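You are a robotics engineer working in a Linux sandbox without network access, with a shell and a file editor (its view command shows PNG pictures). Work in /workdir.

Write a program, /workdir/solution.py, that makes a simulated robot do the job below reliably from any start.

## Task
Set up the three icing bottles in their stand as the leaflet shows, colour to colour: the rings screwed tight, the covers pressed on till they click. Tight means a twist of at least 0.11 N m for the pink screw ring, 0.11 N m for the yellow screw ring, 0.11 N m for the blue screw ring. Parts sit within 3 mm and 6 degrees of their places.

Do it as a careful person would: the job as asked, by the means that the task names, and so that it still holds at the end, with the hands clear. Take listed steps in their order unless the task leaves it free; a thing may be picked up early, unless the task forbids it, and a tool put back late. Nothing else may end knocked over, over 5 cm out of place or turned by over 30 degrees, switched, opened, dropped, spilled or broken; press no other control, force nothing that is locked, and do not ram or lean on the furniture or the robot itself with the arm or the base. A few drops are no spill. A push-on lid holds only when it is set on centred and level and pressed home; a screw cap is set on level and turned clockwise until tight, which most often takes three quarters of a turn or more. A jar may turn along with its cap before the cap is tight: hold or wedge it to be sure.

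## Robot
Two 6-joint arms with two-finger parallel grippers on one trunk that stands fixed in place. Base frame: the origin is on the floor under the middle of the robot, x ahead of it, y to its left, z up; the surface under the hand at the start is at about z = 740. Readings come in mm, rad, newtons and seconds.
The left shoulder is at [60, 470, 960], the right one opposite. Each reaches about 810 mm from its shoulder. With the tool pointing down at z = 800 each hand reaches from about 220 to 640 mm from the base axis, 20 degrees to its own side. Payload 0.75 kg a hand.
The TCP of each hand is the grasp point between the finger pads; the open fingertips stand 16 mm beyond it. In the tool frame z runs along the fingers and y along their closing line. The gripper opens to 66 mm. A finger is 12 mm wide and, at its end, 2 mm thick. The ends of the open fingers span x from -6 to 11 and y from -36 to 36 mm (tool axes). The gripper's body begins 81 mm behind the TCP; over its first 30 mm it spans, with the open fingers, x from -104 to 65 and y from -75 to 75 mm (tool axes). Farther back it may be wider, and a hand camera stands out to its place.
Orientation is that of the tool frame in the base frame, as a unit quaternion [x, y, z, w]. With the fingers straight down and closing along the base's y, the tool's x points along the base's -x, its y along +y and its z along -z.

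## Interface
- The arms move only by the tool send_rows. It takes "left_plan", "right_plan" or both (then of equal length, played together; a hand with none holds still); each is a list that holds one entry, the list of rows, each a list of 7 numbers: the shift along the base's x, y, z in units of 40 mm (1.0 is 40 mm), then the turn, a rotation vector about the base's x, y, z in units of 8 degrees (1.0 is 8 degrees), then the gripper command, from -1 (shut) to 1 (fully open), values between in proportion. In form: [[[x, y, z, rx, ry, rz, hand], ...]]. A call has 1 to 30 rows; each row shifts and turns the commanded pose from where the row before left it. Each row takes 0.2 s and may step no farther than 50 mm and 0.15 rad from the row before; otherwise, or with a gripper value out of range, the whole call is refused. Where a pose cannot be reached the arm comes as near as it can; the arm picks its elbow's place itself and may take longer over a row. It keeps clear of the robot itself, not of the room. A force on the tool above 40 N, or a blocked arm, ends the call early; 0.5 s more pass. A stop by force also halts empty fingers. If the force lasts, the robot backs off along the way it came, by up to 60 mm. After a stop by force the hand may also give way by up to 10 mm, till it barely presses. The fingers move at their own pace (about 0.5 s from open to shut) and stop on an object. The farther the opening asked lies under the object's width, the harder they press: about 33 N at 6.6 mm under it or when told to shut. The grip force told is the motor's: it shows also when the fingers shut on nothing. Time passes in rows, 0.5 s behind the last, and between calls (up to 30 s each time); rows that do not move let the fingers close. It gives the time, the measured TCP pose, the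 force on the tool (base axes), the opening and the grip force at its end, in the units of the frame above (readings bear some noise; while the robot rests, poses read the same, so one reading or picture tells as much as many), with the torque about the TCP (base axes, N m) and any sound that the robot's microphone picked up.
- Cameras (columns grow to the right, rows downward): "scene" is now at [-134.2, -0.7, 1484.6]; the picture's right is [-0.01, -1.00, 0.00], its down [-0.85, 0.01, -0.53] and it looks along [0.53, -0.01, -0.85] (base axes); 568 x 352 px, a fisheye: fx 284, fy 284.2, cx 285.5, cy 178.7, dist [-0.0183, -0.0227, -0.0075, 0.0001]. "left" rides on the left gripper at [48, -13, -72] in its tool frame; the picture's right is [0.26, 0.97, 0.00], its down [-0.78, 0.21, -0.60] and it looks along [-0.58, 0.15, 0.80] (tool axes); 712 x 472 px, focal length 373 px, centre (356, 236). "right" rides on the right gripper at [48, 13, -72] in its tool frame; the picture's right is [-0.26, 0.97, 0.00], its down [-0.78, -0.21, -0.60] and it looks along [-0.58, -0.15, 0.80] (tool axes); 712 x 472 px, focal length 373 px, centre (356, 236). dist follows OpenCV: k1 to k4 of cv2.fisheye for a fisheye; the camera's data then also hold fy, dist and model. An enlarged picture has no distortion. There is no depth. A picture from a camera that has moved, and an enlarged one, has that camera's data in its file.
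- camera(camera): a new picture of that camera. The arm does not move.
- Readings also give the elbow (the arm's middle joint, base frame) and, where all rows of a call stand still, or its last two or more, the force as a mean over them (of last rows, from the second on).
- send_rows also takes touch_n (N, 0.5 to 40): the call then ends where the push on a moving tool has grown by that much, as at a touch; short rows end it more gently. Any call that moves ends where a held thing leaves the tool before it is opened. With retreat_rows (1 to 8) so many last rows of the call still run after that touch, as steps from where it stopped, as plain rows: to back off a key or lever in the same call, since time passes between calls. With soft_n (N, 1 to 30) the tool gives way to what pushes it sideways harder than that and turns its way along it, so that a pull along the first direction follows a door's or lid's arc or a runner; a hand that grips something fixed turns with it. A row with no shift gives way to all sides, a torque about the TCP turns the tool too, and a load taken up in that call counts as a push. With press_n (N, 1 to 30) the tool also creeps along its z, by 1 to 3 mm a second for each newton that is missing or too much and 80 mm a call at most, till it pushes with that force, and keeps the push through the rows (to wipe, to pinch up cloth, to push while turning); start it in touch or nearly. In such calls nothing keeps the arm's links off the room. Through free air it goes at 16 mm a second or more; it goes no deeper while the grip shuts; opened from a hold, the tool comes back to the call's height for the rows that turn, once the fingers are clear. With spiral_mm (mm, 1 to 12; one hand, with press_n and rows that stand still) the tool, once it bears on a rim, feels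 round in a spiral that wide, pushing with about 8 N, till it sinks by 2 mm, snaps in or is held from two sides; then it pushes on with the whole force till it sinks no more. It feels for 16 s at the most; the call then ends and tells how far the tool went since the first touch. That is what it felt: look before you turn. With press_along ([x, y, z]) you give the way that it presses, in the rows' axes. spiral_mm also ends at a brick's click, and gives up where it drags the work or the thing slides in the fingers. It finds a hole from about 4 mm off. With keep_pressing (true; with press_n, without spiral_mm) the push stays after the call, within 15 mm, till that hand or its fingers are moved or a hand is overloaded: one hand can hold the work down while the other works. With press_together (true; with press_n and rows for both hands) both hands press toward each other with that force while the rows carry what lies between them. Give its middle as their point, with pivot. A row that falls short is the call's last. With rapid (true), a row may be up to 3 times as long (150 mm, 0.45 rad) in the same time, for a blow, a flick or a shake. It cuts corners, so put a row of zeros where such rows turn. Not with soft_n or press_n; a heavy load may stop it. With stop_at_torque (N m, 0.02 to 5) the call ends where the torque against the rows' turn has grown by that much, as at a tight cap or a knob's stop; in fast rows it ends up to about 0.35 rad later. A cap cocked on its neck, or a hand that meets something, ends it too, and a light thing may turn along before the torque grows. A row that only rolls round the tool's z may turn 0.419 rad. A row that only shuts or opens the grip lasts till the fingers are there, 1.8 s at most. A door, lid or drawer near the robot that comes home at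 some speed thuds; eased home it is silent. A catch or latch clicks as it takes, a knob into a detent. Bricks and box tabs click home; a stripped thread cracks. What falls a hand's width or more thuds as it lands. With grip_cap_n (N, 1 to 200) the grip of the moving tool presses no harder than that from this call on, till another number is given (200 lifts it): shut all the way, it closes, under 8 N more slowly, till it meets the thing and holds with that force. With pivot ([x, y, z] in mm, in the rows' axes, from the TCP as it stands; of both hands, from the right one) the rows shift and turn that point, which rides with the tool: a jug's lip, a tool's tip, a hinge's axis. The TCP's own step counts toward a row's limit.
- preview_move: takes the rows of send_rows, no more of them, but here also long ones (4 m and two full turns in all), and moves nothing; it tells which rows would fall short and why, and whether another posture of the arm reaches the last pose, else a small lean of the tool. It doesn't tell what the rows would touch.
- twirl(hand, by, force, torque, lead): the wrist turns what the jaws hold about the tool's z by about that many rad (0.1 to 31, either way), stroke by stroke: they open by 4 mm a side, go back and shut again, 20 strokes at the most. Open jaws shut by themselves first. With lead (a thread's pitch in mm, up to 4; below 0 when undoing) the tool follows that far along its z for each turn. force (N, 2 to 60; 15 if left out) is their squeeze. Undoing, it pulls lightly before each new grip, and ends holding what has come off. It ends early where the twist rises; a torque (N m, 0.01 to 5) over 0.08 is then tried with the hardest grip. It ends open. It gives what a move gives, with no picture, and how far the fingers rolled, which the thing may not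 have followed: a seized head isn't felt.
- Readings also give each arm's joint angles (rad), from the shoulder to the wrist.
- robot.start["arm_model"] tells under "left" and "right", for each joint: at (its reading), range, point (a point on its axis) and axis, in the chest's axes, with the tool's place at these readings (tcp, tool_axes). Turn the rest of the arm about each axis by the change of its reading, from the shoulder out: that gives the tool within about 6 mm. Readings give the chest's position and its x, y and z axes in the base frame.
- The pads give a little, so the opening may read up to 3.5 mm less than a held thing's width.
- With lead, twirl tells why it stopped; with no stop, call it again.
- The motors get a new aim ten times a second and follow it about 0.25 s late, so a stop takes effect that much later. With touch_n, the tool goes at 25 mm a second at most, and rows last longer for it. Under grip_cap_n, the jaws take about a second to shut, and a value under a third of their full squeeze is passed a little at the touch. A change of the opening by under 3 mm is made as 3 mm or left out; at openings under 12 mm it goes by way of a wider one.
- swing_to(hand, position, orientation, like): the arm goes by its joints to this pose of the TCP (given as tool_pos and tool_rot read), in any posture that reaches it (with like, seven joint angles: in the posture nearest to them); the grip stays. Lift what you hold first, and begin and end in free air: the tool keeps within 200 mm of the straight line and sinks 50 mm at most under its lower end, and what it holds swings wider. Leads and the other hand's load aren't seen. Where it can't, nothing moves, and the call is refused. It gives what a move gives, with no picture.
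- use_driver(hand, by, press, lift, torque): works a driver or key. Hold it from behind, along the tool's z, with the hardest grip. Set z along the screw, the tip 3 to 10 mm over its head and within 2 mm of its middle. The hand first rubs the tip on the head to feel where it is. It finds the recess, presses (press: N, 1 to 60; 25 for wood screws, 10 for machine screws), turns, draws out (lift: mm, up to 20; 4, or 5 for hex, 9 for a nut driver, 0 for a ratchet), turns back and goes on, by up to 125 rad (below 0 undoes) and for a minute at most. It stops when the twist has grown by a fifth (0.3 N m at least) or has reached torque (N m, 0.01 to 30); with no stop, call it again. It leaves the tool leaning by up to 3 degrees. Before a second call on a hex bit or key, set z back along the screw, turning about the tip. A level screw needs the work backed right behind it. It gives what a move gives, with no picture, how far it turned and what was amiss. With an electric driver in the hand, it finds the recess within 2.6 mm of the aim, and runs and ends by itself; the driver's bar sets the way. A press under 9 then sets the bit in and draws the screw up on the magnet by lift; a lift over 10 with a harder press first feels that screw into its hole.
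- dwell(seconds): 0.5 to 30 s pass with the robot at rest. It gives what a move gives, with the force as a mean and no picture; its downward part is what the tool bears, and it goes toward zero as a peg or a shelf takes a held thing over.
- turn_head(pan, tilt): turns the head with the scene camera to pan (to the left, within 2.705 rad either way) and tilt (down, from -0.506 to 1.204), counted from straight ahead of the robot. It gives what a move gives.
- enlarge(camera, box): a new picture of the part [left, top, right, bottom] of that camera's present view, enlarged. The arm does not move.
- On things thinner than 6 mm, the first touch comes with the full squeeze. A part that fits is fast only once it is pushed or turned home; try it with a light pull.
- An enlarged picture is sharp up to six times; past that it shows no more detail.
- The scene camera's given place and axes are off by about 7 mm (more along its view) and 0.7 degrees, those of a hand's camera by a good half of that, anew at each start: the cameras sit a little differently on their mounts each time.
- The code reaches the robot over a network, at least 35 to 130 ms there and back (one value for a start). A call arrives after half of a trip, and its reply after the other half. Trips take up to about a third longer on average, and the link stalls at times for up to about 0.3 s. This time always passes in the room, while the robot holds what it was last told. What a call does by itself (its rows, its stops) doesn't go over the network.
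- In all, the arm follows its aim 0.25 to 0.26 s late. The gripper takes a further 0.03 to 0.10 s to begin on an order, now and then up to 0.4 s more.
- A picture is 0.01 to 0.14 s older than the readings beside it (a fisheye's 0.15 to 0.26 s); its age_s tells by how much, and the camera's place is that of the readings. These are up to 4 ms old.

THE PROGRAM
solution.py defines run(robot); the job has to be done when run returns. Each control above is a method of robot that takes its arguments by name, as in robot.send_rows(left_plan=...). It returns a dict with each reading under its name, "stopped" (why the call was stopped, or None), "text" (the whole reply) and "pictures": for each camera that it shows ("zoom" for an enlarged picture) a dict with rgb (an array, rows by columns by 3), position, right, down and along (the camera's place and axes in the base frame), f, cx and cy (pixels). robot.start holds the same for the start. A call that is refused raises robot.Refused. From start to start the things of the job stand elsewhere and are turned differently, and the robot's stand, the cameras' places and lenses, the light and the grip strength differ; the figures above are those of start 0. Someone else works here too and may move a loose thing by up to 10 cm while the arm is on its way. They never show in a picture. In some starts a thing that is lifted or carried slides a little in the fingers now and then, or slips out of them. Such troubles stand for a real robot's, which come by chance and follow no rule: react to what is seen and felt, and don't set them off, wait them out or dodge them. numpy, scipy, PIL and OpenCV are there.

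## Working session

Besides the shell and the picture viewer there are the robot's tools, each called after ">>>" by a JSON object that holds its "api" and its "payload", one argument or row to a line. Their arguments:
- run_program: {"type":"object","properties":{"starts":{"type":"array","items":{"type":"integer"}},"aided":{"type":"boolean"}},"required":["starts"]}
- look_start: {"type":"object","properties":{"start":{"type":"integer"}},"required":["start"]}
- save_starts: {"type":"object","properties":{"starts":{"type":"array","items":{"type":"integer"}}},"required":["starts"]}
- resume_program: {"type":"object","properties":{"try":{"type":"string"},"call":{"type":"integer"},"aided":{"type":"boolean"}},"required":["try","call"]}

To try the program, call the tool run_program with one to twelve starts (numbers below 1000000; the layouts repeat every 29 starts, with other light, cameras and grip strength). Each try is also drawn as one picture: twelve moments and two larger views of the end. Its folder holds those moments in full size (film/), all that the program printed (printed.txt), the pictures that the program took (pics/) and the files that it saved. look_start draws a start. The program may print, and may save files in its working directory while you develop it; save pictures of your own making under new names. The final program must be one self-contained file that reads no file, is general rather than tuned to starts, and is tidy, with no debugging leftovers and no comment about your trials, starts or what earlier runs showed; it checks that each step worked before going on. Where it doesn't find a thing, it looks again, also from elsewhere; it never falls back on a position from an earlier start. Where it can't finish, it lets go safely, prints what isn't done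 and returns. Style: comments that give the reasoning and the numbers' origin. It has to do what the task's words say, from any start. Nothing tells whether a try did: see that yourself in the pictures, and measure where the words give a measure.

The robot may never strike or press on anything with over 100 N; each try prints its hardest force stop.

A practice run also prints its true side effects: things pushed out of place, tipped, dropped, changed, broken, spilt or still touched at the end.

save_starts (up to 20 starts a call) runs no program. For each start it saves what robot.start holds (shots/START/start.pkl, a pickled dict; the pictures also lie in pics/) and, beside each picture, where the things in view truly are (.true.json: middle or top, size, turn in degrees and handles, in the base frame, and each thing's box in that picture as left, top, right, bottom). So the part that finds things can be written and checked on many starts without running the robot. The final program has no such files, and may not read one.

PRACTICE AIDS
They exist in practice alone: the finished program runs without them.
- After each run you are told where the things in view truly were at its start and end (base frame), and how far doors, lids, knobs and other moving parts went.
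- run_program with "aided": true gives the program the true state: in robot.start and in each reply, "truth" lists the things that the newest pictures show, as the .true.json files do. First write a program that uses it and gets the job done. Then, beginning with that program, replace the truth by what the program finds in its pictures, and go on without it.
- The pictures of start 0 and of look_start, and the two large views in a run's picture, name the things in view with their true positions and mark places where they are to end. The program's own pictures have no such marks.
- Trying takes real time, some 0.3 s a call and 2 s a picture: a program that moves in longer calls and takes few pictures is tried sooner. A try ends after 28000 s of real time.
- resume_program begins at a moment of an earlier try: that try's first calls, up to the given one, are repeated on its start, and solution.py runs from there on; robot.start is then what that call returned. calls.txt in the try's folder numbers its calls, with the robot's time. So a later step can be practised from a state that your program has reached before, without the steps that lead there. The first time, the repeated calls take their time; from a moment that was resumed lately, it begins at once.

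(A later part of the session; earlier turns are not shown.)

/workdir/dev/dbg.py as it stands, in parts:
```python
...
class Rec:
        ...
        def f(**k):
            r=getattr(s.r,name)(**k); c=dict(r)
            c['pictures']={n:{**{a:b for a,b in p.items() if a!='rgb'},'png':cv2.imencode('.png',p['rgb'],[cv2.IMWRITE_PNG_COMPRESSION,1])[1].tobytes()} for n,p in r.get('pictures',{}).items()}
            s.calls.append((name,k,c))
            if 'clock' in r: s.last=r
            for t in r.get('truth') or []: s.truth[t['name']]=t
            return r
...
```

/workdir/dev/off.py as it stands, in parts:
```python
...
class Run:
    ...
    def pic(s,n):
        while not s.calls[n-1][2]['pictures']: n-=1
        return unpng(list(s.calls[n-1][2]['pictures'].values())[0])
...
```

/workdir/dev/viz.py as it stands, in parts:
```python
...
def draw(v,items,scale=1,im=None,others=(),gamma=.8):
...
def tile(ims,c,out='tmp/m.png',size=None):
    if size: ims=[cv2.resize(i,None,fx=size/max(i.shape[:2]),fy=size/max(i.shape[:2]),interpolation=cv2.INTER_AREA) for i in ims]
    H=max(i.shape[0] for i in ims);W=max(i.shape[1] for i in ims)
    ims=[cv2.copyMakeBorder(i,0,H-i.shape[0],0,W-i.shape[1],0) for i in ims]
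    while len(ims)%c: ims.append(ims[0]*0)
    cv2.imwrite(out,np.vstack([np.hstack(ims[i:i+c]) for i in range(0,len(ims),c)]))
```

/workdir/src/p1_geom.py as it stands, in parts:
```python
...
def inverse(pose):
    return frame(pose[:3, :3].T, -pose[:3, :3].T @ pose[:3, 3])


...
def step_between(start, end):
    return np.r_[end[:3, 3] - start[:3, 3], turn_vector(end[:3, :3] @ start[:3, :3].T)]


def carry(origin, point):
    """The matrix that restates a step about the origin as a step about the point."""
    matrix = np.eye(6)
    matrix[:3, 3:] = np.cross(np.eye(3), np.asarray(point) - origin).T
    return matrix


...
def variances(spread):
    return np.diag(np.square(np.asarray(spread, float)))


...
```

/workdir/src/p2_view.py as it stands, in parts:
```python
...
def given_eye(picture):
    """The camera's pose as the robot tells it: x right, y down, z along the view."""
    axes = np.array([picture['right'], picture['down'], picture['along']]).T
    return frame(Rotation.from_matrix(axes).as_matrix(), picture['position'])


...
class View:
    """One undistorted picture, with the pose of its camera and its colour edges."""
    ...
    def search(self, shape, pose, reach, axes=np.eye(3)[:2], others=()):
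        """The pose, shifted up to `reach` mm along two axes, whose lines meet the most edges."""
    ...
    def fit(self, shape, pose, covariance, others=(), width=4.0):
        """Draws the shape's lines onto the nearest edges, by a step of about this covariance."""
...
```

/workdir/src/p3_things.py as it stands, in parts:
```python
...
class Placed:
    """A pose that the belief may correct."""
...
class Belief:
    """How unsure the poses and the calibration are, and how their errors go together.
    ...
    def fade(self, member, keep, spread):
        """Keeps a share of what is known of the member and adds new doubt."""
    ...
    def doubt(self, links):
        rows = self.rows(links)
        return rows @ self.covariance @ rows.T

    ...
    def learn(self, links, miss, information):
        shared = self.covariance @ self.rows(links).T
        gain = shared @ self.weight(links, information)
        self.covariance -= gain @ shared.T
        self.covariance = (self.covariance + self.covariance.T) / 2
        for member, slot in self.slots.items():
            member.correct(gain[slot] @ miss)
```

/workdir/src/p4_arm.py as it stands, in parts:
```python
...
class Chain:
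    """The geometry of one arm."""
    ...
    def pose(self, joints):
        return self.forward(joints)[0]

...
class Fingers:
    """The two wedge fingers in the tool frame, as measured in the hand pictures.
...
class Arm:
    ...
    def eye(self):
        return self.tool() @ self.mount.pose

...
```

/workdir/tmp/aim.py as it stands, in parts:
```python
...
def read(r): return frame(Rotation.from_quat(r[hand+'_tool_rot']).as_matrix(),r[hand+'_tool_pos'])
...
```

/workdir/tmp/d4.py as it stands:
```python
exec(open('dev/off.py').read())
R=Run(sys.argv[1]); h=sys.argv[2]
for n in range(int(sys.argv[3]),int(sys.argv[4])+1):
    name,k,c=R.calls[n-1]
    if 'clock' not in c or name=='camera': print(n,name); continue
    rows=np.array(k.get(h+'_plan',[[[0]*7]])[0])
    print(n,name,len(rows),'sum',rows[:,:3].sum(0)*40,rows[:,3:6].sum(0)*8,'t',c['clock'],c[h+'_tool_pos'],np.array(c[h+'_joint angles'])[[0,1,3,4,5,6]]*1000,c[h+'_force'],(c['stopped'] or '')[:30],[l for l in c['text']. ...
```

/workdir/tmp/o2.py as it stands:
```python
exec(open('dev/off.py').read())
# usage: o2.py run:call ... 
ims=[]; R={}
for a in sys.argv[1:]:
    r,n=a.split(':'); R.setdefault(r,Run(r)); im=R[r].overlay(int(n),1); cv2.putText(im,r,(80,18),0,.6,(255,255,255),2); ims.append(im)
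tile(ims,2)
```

>>> {"api": "run_program", "payload": {
  "starts": [1,2,5,6,7,8,9,10],
  "aided": true
}}

```text
start 1: the program ran to its end; ended at 1503 s after 876 calls; force stops 0; side effects: none; picture: runs/030_start1/film.png
truly, at the start (base frame, mm): bottle stand middle [523.0, 115.0, 760.0], turned -92.0 degrees; pink icing bottle middle [630.0, 423.0, 795.0], turned -83.0 degrees; silver nozzle middle [473.0, -243.0, 771.0], turned -90.0 degrees; yellow icing bottle middle [639.0, 353.0, 795.0], turned -83.0 degrees; gold nozzle middle [473.0, -103.0, 771.0], turned -90.0 degrees; blue icing bottle middle [621.0, 492.0, 795.0], turned -83.0 degrees; black nozzle middle [473.0, -173.0, 771.0], turned -90.0 degrees; pink screw ring middle [548.0, -103.0, 767.0], turned 90.0 degrees; pink nozzle cover middle [623.0, -173.0, 772.0], turned 90.0 degrees; yellow screw ring middle [548.0, -173.0, 767.0], turned 90.0 degrees; yellow nozzle cover middle [623.0, -243.0, 772.0], turned 90.0 degrees; blue screw ring middle [548.0, -243.0, 767.0], turned 90.0 degrees; blue nozzle cover middle [623.0, -103.0, 772.0], turned 90.0 degrees; nozzle board middle [548.0, -173.0, 747.0], turned -90.0 degrees
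truly, at the end (base frame, mm): bottle stand middle [525.0, 110.0, 760.0], turned -92.0 degrees; pink icing bottle middle [528.0, 190.0, 795.0], turned -92.0 degrees; yellow icing bottle middle [526.0, 110.0, 795.0], turned -92.0 degrees; blue icing bottle middle [522.0, 30.0, 795.0], turned 178.0 degrees; pink screw ring middle [528.0, 190.0, 838.0], turned 106.0 degrees; pink nozzle cover middle [528.0, 190.0, 862.0], turned 117.0 degrees; yellow screw ring middle [526.0, 110.0, 838.0], turned 92.0 degrees; yellow nozzle cover middle [526.0, 110.0, 862.0], turned 130.0 degrees; blue screw ring middle [522.0, 30.0, 838.0], turned 104.0 degrees; blue nozzle cover middle [522.0, 30.0, 862.0], turned 66.0 degrees; bottle board middle [575.0, 416.0, 747.0], turned -83.0 degrees; red tea towel middle [567.0, 646.0, 763.0], its own corners [[450.0, 716.0, 775.0], [475.0, 564.0, 793.0], [669.0, 574.0, 779.0], [686.0, 711.0, 756.0]], 21% lying open; blue washing tub middle [568.0, 642.0, 772.0], turned -90.0 degrees; teal t-shirt middle [629.0, -505.0, 775.0], its own corners (two of the hem, then the upper outer ends) [[710.0, -510.0, 742.0], [634.0, -528.0, 741.0], [613.0, -407.0, 741.0], [690.0, -578.0, 743.0]], the middle of its top edge [537.0, -453.0, 742.0], 17% lying open
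T: 513 the yellow ring is not where it was
done 876

start 2: the program ran to its end; ended at 656 s after 414 calls; force stops 0; side effects: ib board1 is still touched; picture: runs/030_start2/film.png
truly, at the start (base frame, mm): bottle stand middle [511.0, 111.0, 760.0], turned -95.0 degrees; pink icing bottle middle [640.0, 413.0, 795.0], turned -93.0 degrees; silver nozzle middle [473.0, -243.0, 771.0], turned -90.0 degrees; yellow icing bottle middle [637.0, 343.0, 795.0], turned -93.0 degrees; gold nozzle middle [473.0, -103.0, 771.0], turned -90.0 degrees; blue icing bottle middle [644.0, 483.0, 795.0], turned -93.0 degrees; black nozzle middle [473.0, -173.0, 771.0], turned -90.0 degrees; pink screw ring middle [548.0, -103.0, 767.0], turned 90.0 degrees; pink nozzle cover middle [623.0, -173.0, 772.0], turned 90.0 degrees; yellow screw ring middle [548.0, -173.0, 767.0], turned 90.0 degrees; yellow nozzle cover middle [623.0, -243.0, 772.0], turned 90.0 degrees; blue screw ring middle [548.0, -243.0, 767.0], turned 90.0 degrees; blue nozzle cover middle [623.0, -103.0, 772.0], turned 90.0 degrees; nozzle board middle [548.0, -173.0, 747.0], turned -90.0 degrees
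truly, at the end (base frame, mm): bottle stand middle [332.0, -164.0, 760.0], turned -88.0 degrees; pink icing bottle middle [330.0, -85.0, 795.0], turned -88.0 degrees; silver nozzle middle [478.0, -240.0, 771.0], turned -90.0 degrees; yellow icing bottle middle [333.0, -164.0, 795.0], turned -88.0 degrees; white coupler middle [332.0, -163.0, 838.0], turned -128.0 degrees; blue icing bottle middle [335.0, -244.0, 795.0], turned -178.0 degrees; white coupler middle [335.0, -243.0, 838.0], turned -131.0 degrees; black nozzle middle [477.0, -170.0, 771.0], turned -90.0 degrees; pink screw ring middle [552.0, -100.0, 767.0], turned 90.0 degrees; pink nozzle cover middle [627.0, -170.0, 772.0], turned 90.0 degrees; yellow screw ring middle [552.0, -170.0, 767.0], turned 90.0 degrees; yellow nozzle cover middle [628.0, -240.0, 772.0], turned 90.0 degrees; blue screw ring middle [553.0, -240.0, 767.0], turned 90.0 degrees; blue nozzle cover middle [627.0, -100.0, 772.0], turned 90.0 degrees; nozzle board middle [552.0, -170.0, 747.0], turned -90.0 degrees; teal t-shirt middle [629.0, -505.0, 775.0], its own corners (two of the hem, then the upper outer ends) [[710.0, -509.0, 742.0], [634.0, -528.0, 741.0], [613.0, -406.0, 741.0], [690.0, -578.0, 743.0]], the middle of its top edge [537.0, -452.0, 742.0], 17% lying open
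T: 308 the right hand has come down on something
T: 335 the right hand has come down on something
T: 360 the right hand has come down on something
T: 387 the right hand has come down on something
EXC Trouble('the right hand has come down on something')

start 5: the program ran to its end; ended at 1478 s after 851 calls; force stops 0; side effects: none; picture: runs/030_start5/film.png
truly, at the start (base frame, mm): bottle stand middle [501.0, 119.0, 760.0], turned -88.0 degrees; pink icing bottle middle [633.0, 426.0, 795.0], turned -81.0 degrees; silver nozzle middle [473.0, -243.0, 771.0], turned -90.0 degrees; yellow icing bottle middle [643.0, 357.0, 795.0], turned -81.0 degrees; gold nozzle middle [473.0, -103.0, 771.0], turned -90.0 degrees; blue icing bottle middle [622.0, 495.0, 795.0], turned -81.0 degrees; black nozzle middle [473.0, -173.0, 771.0], turned -90.0 degrees; pink screw ring middle [548.0, -103.0, 767.0], turned 90.0 degrees; pink nozzle cover middle [623.0, -173.0, 772.0], turned 90.0 degrees; yellow screw ring middle [548.0, -173.0, 767.0], turned 90.0 degrees; yellow nozzle cover middle [623.0, -243.0, 772.0], turned 90.0 degrees; blue screw ring middle [548.0, -243.0, 767.0], turned 90.0 degrees; blue nozzle cover middle [623.0, -103.0, 772.0], turned 90.0 degrees; nozzle board middle [548.0, -173.0, 747.0], turned -90.0 degrees; teal t-shirt middle [629.0, -505.0, 775.0], its own corners (two of the hem, then the upper outer ends) [[710.0, -510.0, 742.0], [634.0, -528.0, 741.0], [613.0, -407.0, 741.0], [690.0, -578.0, 743.0]], the middle of its top edge [537.0, -453.0, 742.0], 17% lying open
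truly, at the end (base frame, mm): bottle stand middle [503.0, 115.0, 760.0], turned -88.0 degrees; pink icing bottle middle [499.0, 194.0, 795.0], turned -88.0 degrees; yellow icing bottle middle [503.0, 115.0, 795.0], turned -88.0 degrees; blue icing bottle middle [506.0, 35.0, 795.0], turned -178.0 degrees; pink screw ring middle [499.0, 194.0, 838.0], turned 109.0 degrees; pink nozzle cover middle [499.0, 194.0, 862.0], turned 119.0 degrees; yellow screw ring middle [503.0, 115.0, 838.0], turned 109.0 degrees; yellow nozzle cover middle [503.0, 115.0, 862.0], turned 119.0 degrees; blue screw ring middle [506.0, 35.0, 838.0], turned 118.0 degrees; blue nozzle cover middle [506.0, 35.0, 862.0], turned 67.0 degrees; bottle board middle [578.0, 418.0, 747.0], turned -81.0 degrees; red tea towel middle [567.0, 646.0, 763.0], its own corners [[450.0, 716.0, 775.0], [475.0, 564.0, 793.0], [669.0, 574.0, 779.0], [686.0, 711.0, 756.0]], 21% lying open; blue washing tub middle [568.0, 642.0, 772.0], turned -90.0 degrees; teal t-shirt middle [629.0, -505.0, 775.0], its own corners (two of the hem, then the upper outer ends) [[710.0, -510.0, 742.0], [634.0, -528.0, 741.0], [613.0, -407.0, 741.0], [690.0, -578.0, 743.0]], the middle of its top edge [537.0, -453.0, 742.0], 17% lying open
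done 851

start 6: the program ran to its end; ended at 669 s after 434 calls; force stops 0; side effects: ib board1 is still touched; picture: runs/030_start6/film.png
truly, at the start (base frame, mm): bottle stand middle [530.0, 140.0, 760.0], turned -83.0 degrees; pink icing bottle middle [635.0, 415.0, 795.0], turned -94.0 degrees; silver nozzle middle [473.0, -243.0, 771.0], turned -90.0 degrees; yellow icing bottle middle [630.0, 345.0, 795.0], turned -94.0 degrees; gold nozzle middle [473.0, -103.0, 771.0], turned -90.0 degrees; blue icing bottle middle [640.0, 485.0, 795.0], turned -94.0 degrees; black nozzle middle [473.0, -173.0, 771.0], turned -90.0 degrees; pink screw ring middle [548.0, -103.0, 767.0], turned 90.0 degrees; pink nozzle cover middle [623.0, -173.0, 772.0], turned 90.0 degrees; yellow screw ring middle [548.0, -173.0, 767.0], turned 90.0 degrees; yellow nozzle cover middle [623.0, -243.0, 772.0], turned 90.0 degrees; blue screw ring middle [548.0, -243.0, 767.0], turned 90.0 degrees; blue nozzle cover middle [623.0, -103.0, 772.0], turned 90.0 degrees; nozzle board middle [548.0, -173.0, 747.0], turned -90.0 degrees; teal t-shirt middle [629.0, -505.0, 775.0], its own corners (two of the hem, then the upper outer ends) [[710.0, -510.0, 742.0], [634.0, -528.0, 741.0], [613.0, -407.0, 741.0], [690.0, -578.0, 743.0]], the middle of its top edge [537.0, -453.0, 742.0], 17% lying open
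truly, at the end (base frame, mm): bottle stand middle [329.0, -157.0, 760.0], turned -88.0 degrees; pink icing bottle middle [327.0, -77.0, 795.0], turned -88.0 degrees; white coupler middle [331.0, -236.0, 838.0], turned -149.0 degrees; silver nozzle middle [485.0, -237.0, 771.0], turned -90.0 degrees; yellow icing bottle middle [329.0, -157.0, 795.0], turned -88.0 degrees; blue icing bottle middle [331.0, -237.0, 795.0], turned -178.0 degrees; white coupler middle [329.0, -157.0, 838.0], turned -118.0 degrees; black nozzle middle [485.0, -167.0, 771.0], turned -90.0 degrees; pink screw ring middle [559.0, -97.0, 767.0], turned 90.0 degrees; pink nozzle cover middle [635.0, -166.0, 772.0], turned 90.0 degrees; yellow screw ring middle [560.0, -167.0, 767.0], turned 90.0 degrees; yellow nozzle cover middle [635.0, -236.0, 772.0], turned 90.0 degrees; blue screw ring middle [560.0, -237.0, 767.0], turned 90.0 degrees; blue nozzle cover middle [634.0, -96.0, 772.0], turned 90.0 degrees; nozzle board middle [560.0, -167.0, 747.0], turned -90.0 degrees; teal t-shirt middle [629.0, -505.0, 775.0], its own corners (two of the hem, then the upper outer ends) [[710.0, -510.0, 742.0], [634.0, -528.0, 741.0], [613.0, -407.0, 741.0], [690.0, -578.0, 743.0]], the middle of its top edge [537.0, -453.0, 742.0], 17% lying open
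T: 326 the right hand has come down on something
T: 353 the right hand has come down on something
T: 380 the right hand has come down on something
T: 407 the right hand has come down on something
EXC Trouble('the right hand has come down on something')

start 7: the program ran to its end; ended at 1523 s after 869 calls; force stops 0; side effects: none; picture: runs/030_start7/film.png
truly, at the start (base frame, mm): bottle stand middle [537.0, 106.0, 760.0], turned -72.0 degrees; pink icing bottle middle [610.0, 401.0, 795.0], turned -91.0 degrees; white coupler middle [496.0, 472.0, 759.0], turned -91.0 degrees; silver nozzle middle [473.0, -243.0, 771.0], turned -90.0 degrees; yellow icing bottle middle [609.0, 331.0, 795.0], turned -91.0 degrees; white coupler middle [495.0, 402.0, 759.0], turned -91.0 degrees; gold nozzle middle [473.0, -103.0, 771.0], turned -90.0 degrees; blue icing bottle middle [611.0, 471.0, 795.0], turned -91.0 degrees; white coupler middle [494.0, 332.0, 759.0], turned -91.0 degrees; black nozzle middle [473.0, -173.0, 771.0], turned -90.0 degrees; pink screw ring middle [548.0, -103.0, 767.0], turned 90.0 degrees; pink nozzle cover middle [623.0, -173.0, 772.0], turned 90.0 degrees; yellow screw ring middle [548.0, -173.0, 767.0], turned 90.0 degrees; yellow nozzle cover middle [623.0, -243.0, 772.0], turned 90.0 degrees; blue screw ring middle [548.0, -243.0, 767.0], turned 90.0 degrees; blue nozzle cover middle [623.0, -103.0, 772.0], turned 90.0 degrees
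truly, at the end (base frame, mm): bottle stand middle [538.0, 98.0, 760.0], turned -74.0 degrees; pink icing bottle middle [515.0, 174.0, 795.0], turned -74.0 degrees; yellow icing bottle middle [538.0, 98.0, 795.0], turned -164.0 degrees; blue icing bottle middle [560.0, 22.0, 795.0], turned -164.0 degrees; white coupler middle [559.0, 22.0, 838.0], turned -78.0 degrees; pink screw ring middle [515.0, 174.0, 838.0], turned 124.0 degrees; pink nozzle cover middle [515.0, 174.0, 862.0], turned 157.0 degrees; yellow screw ring middle [538.0, 98.0, 838.0], turned 123.0 degrees; yellow nozzle cover middle [538.0, 98.0, 862.0], turned 134.0 degrees; blue screw ring middle [560.0, 22.0, 838.0], turned 121.0 degrees; blue nozzle cover middle [560.0, 22.0, 862.0], turned 85.0 degrees; bottle board middle [555.0, 402.0, 747.0], turned -91.0 degrees; red tea towel middle [567.0, 646.0, 763.0], its own corners [[450.0, 716.0, 775.0], [475.0, 564.0, 793.0], [669.0, 574.0, 779.0], [686.0, 711.0, 756.0]], 21% lying open; blue washing tub middle [568.0, 642.0, 772.0], turned -90.0 degrees; teal t-shirt middle [629.0, -505.0, 775.0], its own corners (two of the hem, then the upper outer ends) [[710.0, -510.0, 742.0], [634.0, -528.0, 741.0], [613.0, -407.0, 741.0], [690.0, -578.0, 743.0]], the middle of its top edge [537.0, -453.0, 742.0], 17% lying open
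T: 378 the gold nozzle does not sit in its place
done 869

start 8: the program ran to its end; ended at 1499 s after 865 calls; force stops 0; side effects: none; picture: runs/030_start8/film.png
truly, at the start (base frame, mm): bottle stand middle [527.0, 113.0, 760.0], turned -112.0 degrees; pink icing bottle middle [637.0, 387.0, 795.0], turned -98.0 degrees; silver nozzle middle [473.0, -243.0, 771.0], turned -90.0 degrees; yellow icing bottle middle [627.0, 318.0, 795.0], turned -98.0 degrees; gold nozzle middle [473.0, -103.0, 771.0], turned -90.0 degrees; blue icing bottle middle [647.0, 457.0, 795.0], turned -98.0 degrees; black nozzle middle [473.0, -173.0, 771.0], turned -90.0 degrees; pink screw ring middle [548.0, -103.0, 767.0], turned 90.0 degrees; pink nozzle cover middle [623.0, -173.0, 772.0], turned 90.0 degrees; yellow screw ring middle [548.0, -173.0, 767.0], turned 90.0 degrees; yellow nozzle cover middle [623.0, -243.0, 772.0], turned 90.0 degrees; blue screw ring middle [548.0, -243.0, 767.0], turned 90.0 degrees; blue nozzle cover middle [623.0, -103.0, 772.0], turned 90.0 degrees; nozzle board middle [548.0, -173.0, 747.0], turned -90.0 degrees
truly, at the end (base frame, mm): bottle stand middle [529.0, 105.0, 760.0], turned -113.0 degrees; pink icing bottle middle [560.0, 178.0, 795.0], turned -113.0 degrees; yellow icing bottle middle [530.0, 105.0, 795.0], turned -113.0 degrees; blue icing bottle middle [498.0, 32.0, 795.0], turned 157.0 degrees; pink screw ring middle [560.0, 178.0, 838.0], turned 71.0 degrees; pink nozzle cover middle [560.0, 178.0, 862.0], turned 95.0 degrees; yellow screw ring middle [530.0, 105.0, 838.0], turned 84.0 degrees; yellow nozzle cover middle [530.0, 105.0, 862.0], turned 93.0 degrees; blue screw ring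 middle [498.0, 32.0, 838.0], turned 82.0 degrees; blue nozzle cover middle [498.0, 32.0, 862.0], turned 43.0 degrees; red tea towel middle [567.0, 646.0, 763.0], its own corners [[450.0, 716.0, 775.0], [475.0, 564.0, 793.0], [669.0, 574.0, 779.0], [686.0, 711.0, 756.0]], 21% lying open; blue washing tub middle [568.0, 642.0, 772.0], turned -90.0 degrees; bottle board middle [584.0, 395.0, 747.0], turned -98.0 degrees; teal t-shirt middle [629.0, -505.0, 775.0], its own corners (two of the hem, then the upper outer ends) [[710.0, -510.0, 742.0], [634.0, -528.0, 741.0], [613.0, -407.0, 741.0], [690.0, -578.0, 743.0]], the middle of its top edge [537.0, -453.0, 742.0], 17% lying open
T: 830 the stand has not come along
done 865

start 9: the program ran to its end; ended at 1409 s after 809 calls; force stops 0; side effects: none; picture: runs/030_start9/film.png
truly, at the start (base frame, mm): bottle stand middle [523.0, 135.0, 760.0], turned -84.0 degrees; pink icing bottle middle [627.0, 404.0, 795.0], turned -89.0 degrees; silver nozzle middle [473.0, -243.0, 771.0], turned -90.0 degrees; yellow icing bottle middle [628.0, 334.0, 795.0], turned -89.0 degrees; gold nozzle middle [473.0, -103.0, 771.0], turned -90.0 degrees; blue icing bottle middle [626.0, 474.0, 795.0], turned -89.0 degrees; white coupler middle [513.0, 333.0, 759.0], turned -89.0 degrees; black nozzle middle [473.0, -173.0, 771.0], turned -90.0 degrees; pink screw ring middle [548.0, -103.0, 767.0], turned 90.0 degrees; pink nozzle cover middle [623.0, -173.0, 772.0], turned 90.0 degrees; yellow screw ring middle [548.0, -173.0, 767.0], turned 90.0 degrees; yellow nozzle cover middle [623.0, -243.0, 772.0], turned 90.0 degrees; blue screw ring middle [548.0, -243.0, 767.0], turned 90.0 degrees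; blue nozzle cover middle [623.0, -103.0, 772.0], turned 90.0 degrees; nozzle board middle [548.0, -173.0, 747.0], turned -90.0 degrees
truly, at the end (base frame, mm): bottle stand middle [522.0, 130.0, 760.0], turned -85.0 degrees; pink icing bottle middle [515.0, 209.0, 795.0], turned -85.0 degrees; yellow icing bottle middle [523.0, 130.0, 795.0], turned -85.0 degrees; blue icing bottle middle [529.0, 50.0, 795.0], turned -175.0 degrees; pink screw ring middle [515.0, 209.0, 838.0], turned 112.0 degrees; pink nozzle cover middle [515.0, 209.0, 862.0], turned 123.0 degrees; yellow screw ring middle [523.0, 130.0, 838.0], turned 111.0 degrees; yellow nozzle cover middle [523.0, 130.0, 862.0], turned 122.0 degrees; blue screw ring middle [529.0, 50.0, 838.0], turned 110.0 degrees; blue nozzle cover middle [529.0, 50.0, 862.0], turned 71.0 degrees; bottle board middle [572.0, 404.0, 747.0], turned -89.0 degrees; red tea towel middle [567.0, 646.0, 763.0], its own corners [[450.0, 716.0, 775.0], [475.0, 564.0, 793.0], [669.0, 574.0, 779.0], [686.0, 711.0, 756.0]], 21% lying open; blue washing tub middle [568.0, 642.0, 772.0], turned -90.0 degrees; teal t-shirt middle [629.0, -505.0, 775.0], its own corners (two of the hem, then the upper outer ends) [[710.0, -510.0, 742.0], [634.0, -528.0, 741.0], [613.0, -407.0, 741.0], [690.0, -578.0, 743.0]], the middle of its top edge [537.0, -453.0, 742.0], 17% lying open
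done 809

start 10: the program ran to its end; ended at 457 s after 296 calls; force stops 0; side effects: ib coupler0 is still touched; picture: runs/030_start10/film.png
truly, at the start (base frame, mm): bottle stand middle [520.0, 95.0, 760.0], turned -80.0 degrees; pink icing bottle middle [635.0, 400.0, 795.0], turned -95.0 degrees; silver nozzle middle [473.0, -243.0, 771.0], turned -90.0 degrees; yellow icing bottle middle [628.0, 330.0, 795.0], turned -95.0 degrees; gold nozzle middle [473.0, -103.0, 771.0], turned -90.0 degrees; blue icing bottle middle [641.0, 470.0, 795.0], turned -95.0 degrees; white coupler middle [514.0, 341.0, 759.0], turned -95.0 degrees; black nozzle middle [473.0, -173.0, 771.0], turned -90.0 degrees; pink screw ring middle [548.0, -103.0, 767.0], turned 90.0 degrees; pink nozzle cover middle [623.0, -173.0, 772.0], turned 90.0 degrees; yellow screw ring middle [548.0, -173.0, 767.0], turned 90.0 degrees; yellow nozzle cover middle [623.0, -243.0, 772.0], turned 90.0 degrees; blue screw ring middle [548.0, -243.0, 767.0], turned 90.0 degrees; blue nozzle cover middle [623.0, -103.0, 772.0], turned 90.0 degrees; nozzle board middle [548.0, -173.0, 747.0], turned -90.0 degrees; teal t-shirt middle [629.0, -505.0, 775.0], its own corners (two of the hem, then the upper outer ends) [[710.0, -510.0, 742.0], [634.0, -528.0, 741.0], [613.0, -407.0, 741.0], [690.0, -578.0, 743.0]], the middle of its top edge [537.0, -453.0, 742.0], 17% lying open
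truly, at the end (base frame, mm): bottle stand middle [340.0, 166.0, 760.0], turned -91.0 degrees; pink icing bottle middle [341.0, 245.0, 795.0], turned -91.0 degrees; white coupler middle [528.0, 483.0, 759.0], turned -99.0 degrees; silver nozzle middle [473.0, -243.0, 771.0], turned -90.0 degrees; yellow icing bottle middle [340.0, 166.0, 795.0], turned 179.0 degrees; white coupler middle [521.0, 413.0, 759.0], turned -96.0 degrees; blue icing bottle middle [339.0, 86.0, 795.0], turned 179.0 degrees; pink screw ring middle [548.0, -103.0, 767.0], turned 90.0 degrees; pink nozzle cover middle [623.0, -173.0, 772.0], turned 90.0 degrees; yellow screw ring middle [548.0, -173.0, 767.0], turned 90.0 degrees; yellow nozzle cover middle [623.0, -243.0, 772.0], turned 90.0 degrees; blue screw ring middle [548.0, -243.0, 767.0], turned 90.0 degrees; blue nozzle cover middle [623.0, -103.0, 772.0], turned 90.0 degrees; bottle board middle [581.0, 408.0, 747.0], turned -96.0 degrees; blue washing tub middle [568.0, 642.0, 772.0], turned -90.0 degrees; red tea towel middle [567.0, 646.0, 763.0], its own corners [[450.0, 716.0, 775.0], [475.0, 564.0, 793.0], [669.0, 574.0, 779.0], [686.0, 711.0, 756.0]], 21% lying open
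T: 128 the blue bottle is not in the hand
T: 204 the fingers have missed the coupler
T: 227 the fingers have missed the coupler
T: 250 the fingers have missed the coupler
T: 273 the fingers have missed the coupler
EXC Trouble('the fingers have missed the coupler')
```

```bash
cd /workdir; f() { awk -F'[][ ]' -v a=$2 -v b=$3 '$2>=a && $2<=b' runs/$1/log.txt | grep -v -E "$4" | cut -c1-190; }; f 030_start2 296 308 "sight (pink|yellow|blue|black|gold)"; python3 tmp/d4.py 030_start2 right 298 308; echo; f 030_start6 314 326 "sight (pink|yellow|blue|black|gold)"; echo; f 030_start10 190 204 "xxx"; f 030_start10 124 128 "xxx"; python3 tmp/o2.py 030_start2:299 030_start10:203 030_start10:128 030_start7:378
```

```text
[296 502s]    sight silver nozzle  sup 0.73 len 160 chi 0.5 miss [ 1.03  0.09 -0.28] [ 0.16 -0.01  9.63] -> [ 473.24 -245.88  754.04]
[296 502s] look right [ 451.   -256.8   835.03] off [-0.31 -1.07  0.33 -0.28  1.37  4.72] play [ 1.08 -0.    0.06  2.04  0.18 -2.11] mount [ 1.16 -4.89 -1.42] [ 0.14  0.38 -1.  ]
[297 507s]  move r 12 at [ 477.  -243.9  792.1] err [1.2 0.6 0.5] dq [ 0  0 -2 -1 -3  2] sag [ 1  0  1  0 -3  0]  op 38.4 
[308 520s] TROUBLE Trouble('the right hand has come down on something') None 
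[308 520s]    TRUTH bottle stand [332.0, -164.0, 760.0] yaw -88.0 tilt 0 [740.0, 780.0] 
[308 520s]    TRUTH nozzle board [549.0, -172.0, 747.0] yaw -90.0 tilt 0 [740.0, 754.0] 
298 send_rows 3 sum [-0.72 -0.39 -4.63] [0. 0. 0.] t 508.0 [477.9, -240.3, 779.8] [ 501.  668. 1541.    3.  916.  -80.] [1.5, 1.2, 2.5]  
299 send_rows 3 sum [-0.06 -0.03 -3.43] [0. 0. 0.] t 509.2 [477.7, -240.4, 775.7] [ 501.  677. 1543.    3.  908.  -80.] [1.9, 0.9, 1.4]  
300 send_rows 3 sum [ 0.05  0.03 -2.5 ] [0. 0. 0.] t 510.4 [476.8, -241.2, 772.6] [ 501.  682. 1545.    3.  904.  -82.] [-0.6, -0.5, 0.9]  
301 send_rows 3 sum [-0.31  2.13 -2.5 ] [0. 0. 0.] t 511.6 [476.3, -241.4, 769.7] [ 501.  688. 1545.    3.  901.  -82.] [-1.8, -0.9, 3.6]  
302 send_rows 3 sum [ 0.71  0.9  -2.5 ] [0. 0. 0.] t 512.8 [476.8, -241.1, 769.6] [ 501.  689. 1543.    3.  899.  -82.] [-7.0, -4.7, 8.5]  
303 send_rows 3 sum [ 0.37  0.7  -2.5 ] [0. 0. 0.] t 514.0 [477.3, -240.9, 769.6] [ 501.  691. 1541.    3.  899.  -82.] [-6.6, -4.9, 10.5]  
304 send_rows 3 sum [ 0.02  0.57 -2.5 ] [0. 0. 0.] t 515.2 [478.2, -239.9, 769.5] [ 501.  693. 1538.    3.  897.  -82.] [-7.6, -5.4, 13.7]  
305 send_rows 3 sum [-0.51 -0.05 -2.5 ] [0. 0. 0.] t 516.4 [479.1, -239.4, 769.4] [ 503.  693. 1538.    3.  892.  -82.] [-6.5, -4.5, 13.3]  
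306 send_rows 3 sum [-1.04 -0.46 -2.5 ] [0. 0. 0.] t 517.5 [480.0, -238.8, 769.3] [ 503.  693. 1538.    3.  888.  -82.] [-4.6, -3.3, 18.2]  
307 send_rows 3 sum [-1.56 -0.78 -2.5 ] [0. 0. 0.] t 518.7 [480.8, -238.1, 769.3] [ 503.  693. 1538.    3.  881.  -84.] [-2.7, -3.3, 25.0]  
308 send_rows 3 sum [-2.18 -1.18 -2.5 ] [0. 0. 0.] t 519.9 [480.8, -238.1, 769.4] [ 503.  688. 1546.    3.  867.  -84.] [-0.2, -2.3, 25.7]  

[314 516s]    sight silver nozzle  sup 0.72 len 159 chi 0.3 miss [ 0.76  0.09 -0.4 ] [ 0.13 -0.05 -9.53] -> [ 476.47 -253.05  754.03]
[314 516s] look right [ 454.5  -263.86  835.85] off [ 0.25 -0.92  0.55 -3.73  0.67 -2.02] play [ 0.53 -0.52 -0.87  0.3  -1.49 -1.  ] mount [-0.75 -4.08  0.69] [-0.11  0.08 -1.03]
[315 520s]  move r 12 at [ 479.  -253.   791.9] err [-0.1 -1.4  0.4] dq [-2 -3  4 -3 -2  0] sag [-1  0  0  0 -2  0]  op 38.5 
[326 533s] TROUBLE Trouble('the right hand has come down on something') None 
[326 533s]    TRUTH bottle stand [329.0, -157.0, 760.0] yaw -88.0 tilt 0 [740.0, 780.0] 
[326 533s]    TRUTH nozzle board [551.0, -171.0, 747.0] yaw -90.0 tilt 0 [740.0, 754.0] 

[190 311s]  grip 39.0 -> 39.3 0.1 F [0.0, 0.5, -0.1] at [340.88 241.31 838.92]  
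[191 312s]  grip 50.0 -> 50.4 0.1 F [1.7, -1.2, 0.5] at [340.11 240.93 838.58]  
[193 316s]  move l 8 at [313.6 241.6 874. ] err [1.5 0.3 0.8] dq [ -6  -1  -2   5   0 -10] sag [ 2  1 -1  1  1  3]  op 50.4 
[194 316s]    sight yellow bottle  sup 0.70 len 183 chi 24.5 miss [-2.32  3.78 -0.46] [-0.81  0.11 -2.96] -> [ 0.26  0.99 15.64]
[194 316s]    sight coupler  sup 0.83 len 171 chi 0.1 miss [-0.1  -0.16 -0.18] [-0.05  0.01  2.56] -> [515.5  335.47 747.  ]
[194 316s]    sight stand  sup 0.97 len 455 chi 25.2 miss [ 1.94 -1.14 -0.39] [-0.77 -0.44 -0.05] -> [340.83 163.09 739.49]
[194 316s] look left [314.34 240.45 874.71] off [-0.08 -0.79  0.53  2.13 -0.63  2.5 ] play [ 0.54 -0.9  -1.65  0.84 -1.52 -0.77] mount [ 3.36 -2.01  0.29] [0.   0.17 1.05]
[194 316s] INSPECT pink bottle sup 0.93 len 272 off [ 0.04 -0.59 -0.62] lean 0.9
[194 316s]    TRUTH pink icing bottle [341.0, 245.0, 795.0] yaw -91.0 tilt 0 [754.0, 836.0] 
[194 316s] STEP coupler on the pink bottle
[194 316s] CHECKPOINT 194 coupler on the pink bottle
[195 322s]  move l 19 at [503.  474.4 817. ] err [-1.3 -0.3 -1. ] dq [0 1 2 1 2 2] sag [ 2  1 -1  1  1  2]  op 35.3 
[196 322s]    sight coupler  sup 0.90 len 172 chi 0.4 miss [-0.48  1.19 -0.03] [-0.02 -0.15 -3.85] -> [528.89 476.1  747.  ]
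[196 322s]    sight coupler  sup 0.88 len 146 chi 2.8 miss [-0.39  1.3  -0.15] [ 0.1  -0.07 -0.6 ] -> [522.45 405.78 746.94]
[196 322s] look left [503.09 473.94 817.28] off [-0.08 -0.82  0.56  2.14 -0.63  2.49] play [ 0.46 -0.29 -0.37  1.97 -0.41 -0.07] mount [ 3.38 -2.02  0.28] [-0.    0.17  1.05]
[197 325s]  move l 9 at [531.1 476.3 795. ] err [-1.   0.6 -1. ] dq [ 1  0  3 -5 -1  0] sag [ 1  0 -1  1  1  2]  op 35.3 
[202 331s]  home [-1.1  0.6 17. ] -> [-0.1 -0.4 -0.3] 5 calls
[203 331s]    sight coupler  sup 0.90 len 171 chi 0.6 miss [0.03 0.44 0.41] [-0.02 -0.22  1.21] -> [529.2  475.96 747.01]
[203 331s]    sight coupler  sup 0.90 len 168 chi 0.6 miss [-0.23  0.45  0.37] [-0.04 -0.26  2.74] -> [522.45 405.89 746.93]
[203 331s] look left [532.11 475.01 777.53] off [-0.08 -0.82  0.57  2.14 -0.63  2.5 ] play [ 0.4  -0.01 -0.05  1.53 -0.1   0.05] mount [ 3.38 -2.03  0.28] [-0.    0.16  1.05]
[204 332s]  grip 0 -> 21.5 25.3 F [-7.7, 0.2, 1.0] at [533.04 474.77 777.75]  
[204 332s] TROUBLE Trouble('the fingers have missed the coupler') None 
[204 332s]    TRUTH bottle stand [340.0, 166.0, 760.0] yaw -91.0 tilt 0 [740.0, 780.0] 
[204 332s]    TRUTH bottle board [580.0, 406.0, 747.0] yaw -95.0 tilt 0 [740.0, 754.0] 
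[124 211s]    sight pink bottle  sup 0.98 len 109 chi 3.8 miss [0.88 0.96 0.47] [ 0.12 -0.18 -0.21] -> [636.62 394.21 754.16]
[124 211s]    sight blue bottle  sup 0.95 len 368 chi 2.8 miss [-0.27 -0.1   0.88] [-0.25 -0.02 -0.25] -> [643.57 463.69 754.17]
[124 211s] look left [642.33 462.76 817.11] off [-0.08 -0.9   0.73  2.2  -0.67  2.45] play [0.65 0.9  1.03 2.09 1.44 0.11] mount [ 3.26 -1.91  0.37] [-0.04  0.19  1.05]
[125 213s]  grip 0 -> 35.3 25.2 F [-3.7, 1.0, 1.4] at [643.53 462.15 816.58]  
[126 216s]  move l 5 at [644.5 462.1 829.4] err [ 1.  -0.   0.8] dq [ 0 -2  1 -1 -5 -4] sag [ 0 -1  2  0  0  1]  op 35.3 
[127 218s]  move l 4 at [643.7 461.8 854.1] err [-0.8 -0.3 -0.3] dq [ 1  0  1  0  3 -1] sag [ 0 -1  1  0 -1  1]  op 35.3 
[128 218s]    sight blue bottle HELD NONE
[128 218s]    sight pink bottle  sup 0.95 len 264 chi 1.6 miss [-0.17  0.02  0.95] [-0.03 -0.11 -0.13] -> [636.52 394.13 754.16]
[128 218s]    sight blue bottle HELD NONE
[128 218s]    sight blue bottle HELD NONE
[128 218s]    sight blue bottle HELD NONE
[128 218s] look left [643.58 461.87 853.75] off [-0.08 -0.9   0.73  2.19 -0.67  2.46] play [0.33 0.92 0.89 0.75 0.74 0.1 ] mount [ 3.26 -1.92  0.37] [-0.04  0.18  1.05]
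[128 218s] TROUBLE Trouble('the blue bottle is not in the hand') None 
[128 218s]    TRUTH bottle stand [340.0, 166.0, 760.0] yaw -91.0 tilt 0 [740.0, 780.0] 
[128 218s]    TRUTH bottle board [580.0, 405.0, 747.0] yaw -95.0 tilt 0 [740.0, 754.0] 
```

View /workdir/tmp/m.png

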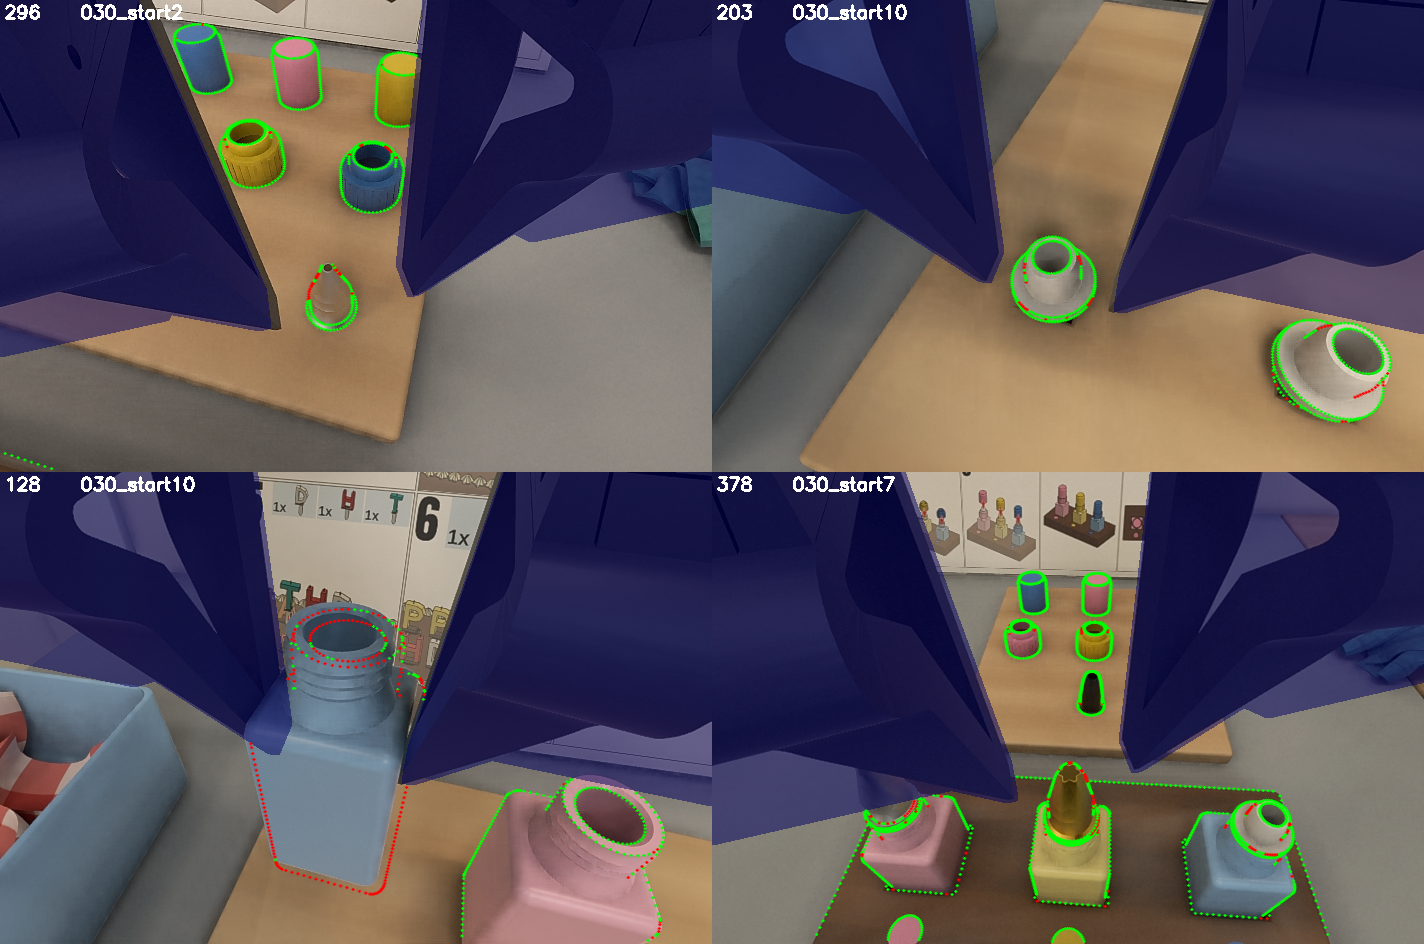

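```bash
cd /workdir && cat > tmp/g1.py <<'E'
exec(open('dev/off.py').read())
def gauge_pics(r):
    R=Run(r); out={'left':[],'right':[]}; last=None
    for i,(n,k,c) in enumerate(R.calls[:30]):
        if 'clock' in c and n!='camera': last=c
        if n=='camera' and k['camera'] in out and len(out[k['camera']])<2:
            out[k['camera']].append((R.pic(i+1),last[k['camera']+'_opening']))
    return R,out
if __name__=='__main__':
  ims=[]
  for r in sorted(glob.glob('runs/029*')+glob.glob('runs/030*')):
    R,P=gauge_pics(r)
    for h in P:
        mount0=inverse(Chain(R.start,h).tool)@given_eye(R.start['pictures'][h]); B=Belief(); M=Placed(mount0); B.fade(M,0,[3,3,3,.005,.005,.005]); s=''
        for p,op in P[h]:
            v=View(p,M.pose); F=Fingers(op); tool=np.eye(4); links=[(M,-carry(M.pose[:3,3],np.zeros(3)))]
            st=v.search(F,tool,8,v.eye[:3,:2].T); f=v.fit(F,st,4*B.doubt(links),width=10); f=v.fit(F,f.pose,4*B.doubt(links))
            if f.support>.6:
                fl=variances([.2,.2,.3,.003,.003,.003]); B.learn(links,step_between(tool,f.pose),f.information@np.linalg.inv(np.eye(6)+fl@f.information))
            e=step_between(mount0,M.pose); s+=' | op %.1f sup %.2f %s %s'%(op,f.support,e[:3],np.degrees(e[3:]))
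            if r[9:]+h in sys.argv[1:]: ims.append(draw(v,[(F,f.pose)],1,gamma=.45)[60:420])
        print(r[5:],h[0],s)
  if ims: tile(ims,2)
E
python3 tmp/g1.py start2right start10left
```

```text
029_start0 l  | op 42.0 sup 0.96 [-3.04  1.95  1.26] [-0.32 -0.34  0.38] | op 66.0 sup 0.92 [-2.85  1.98  1.17] [-0.34 -0.46  0.46]
029_start0 r  | op 42.0 sup 0.96 [ 3.05 -0.33 -1.8 ] [-0.29 -0.07  0.31] | op 66.0 sup 0.98 [ 3.17 -0.33 -1.99] [-0.33 -0.12  0.35]
029_start3 l  | op 42.0 sup 1.00 [ 0.78 -1.06 -1.95] [-0.1  -0.19  0.13] | op 66.0 sup 0.98 [ 0.97 -1.11 -1.97] [-0.14 -0.31  0.14]
029_start3 r  | op 42.0 sup 0.99 [ 1.31 -4.28 -0.58] [-0.01  0.33 -0.06] | op 66.0 sup 0.95 [ 1.32 -4.26 -0.78] [ 0.01  0.36 -0.07]
029_start4 l  | op 42.0 sup 1.00 [-0.99  2.99  2.14] [ 0.05 -0.21 -0.04] | op 66.0 sup 0.97 [-0.78  3.02  2.12] [ 0.06 -0.36 -0.02]
029_start4 r  | op 42.0 sup 0.99 [ 0.67 -2.51  3.48] [ 0.07 -0.1   0.01] | op 66.0 sup 0.96 [ 0.8  -2.41  3.38] [ 0.12 -0.17  0.02]
029_start7 l  | op 42.0 sup 0.97 [-2.19 -2.69  1.85] [ 0.29 -0.24 -0.15] | op 66.0 sup 0.98 [-1.96 -2.78  1.86] [ 0.26 -0.43 -0.19]
029_start7 r  | op 42.0 sup 1.00 [-0.21  1.   -1.44] [ 0.02 -0.04 -0.25] | op 66.0 sup 0.99 [-0.04  1.04 -1.54] [ 0.04 -0.13 -0.28]
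030_start1 l  | op 42.0 sup 0.94 [-5.66  3.97  5.06] [-0.17 -0.15 -0.17] | op 66.0 sup 0.85 [-5.54  3.97  4.97] [-0.19 -0.23 -0.17]
030_start1 r  | op 42.0 sup 1.00 [-0.15 -0.71 -2.39] [ 0.03 -0.21 -0.02] | op 66.0 sup 0.96 [ 0.07 -0.7  -2.37] [ 0.05 -0.35 -0.04]
030_start10 l  | op 42.0 sup 0.94 [ 3.31 -2.19  0.44] [ 0.1  -0.02  0.9 ] | op 65.9 sup 0.93 [ 3.26 -1.3   1.02] [ 0.17 -0.04  1.12]
030_start10 r  | op 42.0 sup 1.00 [ 0.6   1.49 -2.65] [-0.14 -0.37 -0.05] | op 65.9 sup 0.99 [ 0.85  1.54 -2.56] [-0.1  -0.56 -0.05]
030_start2 l  | op 42.2 sup 0.96 [ 1.44  0.44 -2.6 ] [-0.31  0.03 -0.01] | op 66.1 sup 0.97 [ 1.53  0.28 -2.43] [-0.39 -0.09 -0.07]
030_start2 r  | op 42.2 sup 0.93 [ 1.36 -4.7  -0.86] [ 0.01 -0.05 -0.89] | op 66.1 sup 0.90 [ 1.45 -5.4  -0.75] [-0.03 -0.1  -1.05]
030_start5 l  | op 42.1 sup 0.99 [-1.8   0.22  3.01] [0.11 0.01 0.05] | op 66.0 sup 0.98 [-1.73  0.18  3.08] [ 0.1  -0.06  0.05]
030_start5 r  | op 42.1 sup 0.98 [-0.31  2.36 -0.14] [-0.   -0.11 -0.06] | op 66.0 sup 0.99 [-0.29  2.41 -0.01] [ 0.02 -0.16 -0.04]
030_start6 l  | op 42.1 sup 0.97 [0.79 1.09 2.23] [-0.02 -0.03 -0.12] | op 65.9 sup 0.91 [0.83 1.04 2.35] [-0.04 -0.11 -0.15]
030_start6 r  | op 42.1 sup 0.93 [-0.68 -3.64  0.76] [-0.09 -0.15 -0.88] | op 65.9 sup 0.93 [-0.71 -4.38  1.18] [-0.16 -0.18 -1.04]
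030_start7 l  | op 42.0 sup 0.97 [-2.11 -2.64  1.78] [ 0.32 -0.28 -0.14] | op 66.0 sup 0.98 [-1.91 -2.73  1.84] [ 0.29 -0.45 -0.18]
030_start7 r  | op 42.0 sup 0.99 [-0.18  0.98 -1.47] [ 0.   -0.06 -0.25] | op 66.0 sup 0.99 [-0.01  1.   -1.57] [ 0.02 -0.15 -0.29]
030_start8 l  | op 42.0 sup 0.99 [ 1.28 -0.05  0.22] [-0.04 -0.12 -0.12] | op 66.0 sup 0.95 [ 1.46 -0.14  0.19] [-0.07 -0.25 -0.15]
030_start8 r  | op 42.0 sup 0.99 [5.77 2.3  0.06] [0.11 0.03 0.01] | op 66.0 sup 0.97 [5.89 2.45 0.12] [ 0.16 -0.07  0.07]
030_start9 l  | op 42.1 sup 0.96 [ 4.51 -2.84  2.01] [0.14 0.12 0.01] | op 65.9 sup 0.95 [ 4.49 -2.89  2.12] [ 0.12  0.08 -0.03]
030_start9 r  | op 42.1 sup 0.98 [-1.72 -2.9  -1.09] [ 0.3  -0.25 -0.15] | op 65.9 sup 0.90 [-1.66 -2.91 -0.83] [ 0.36 -0.37 -0.21]
```

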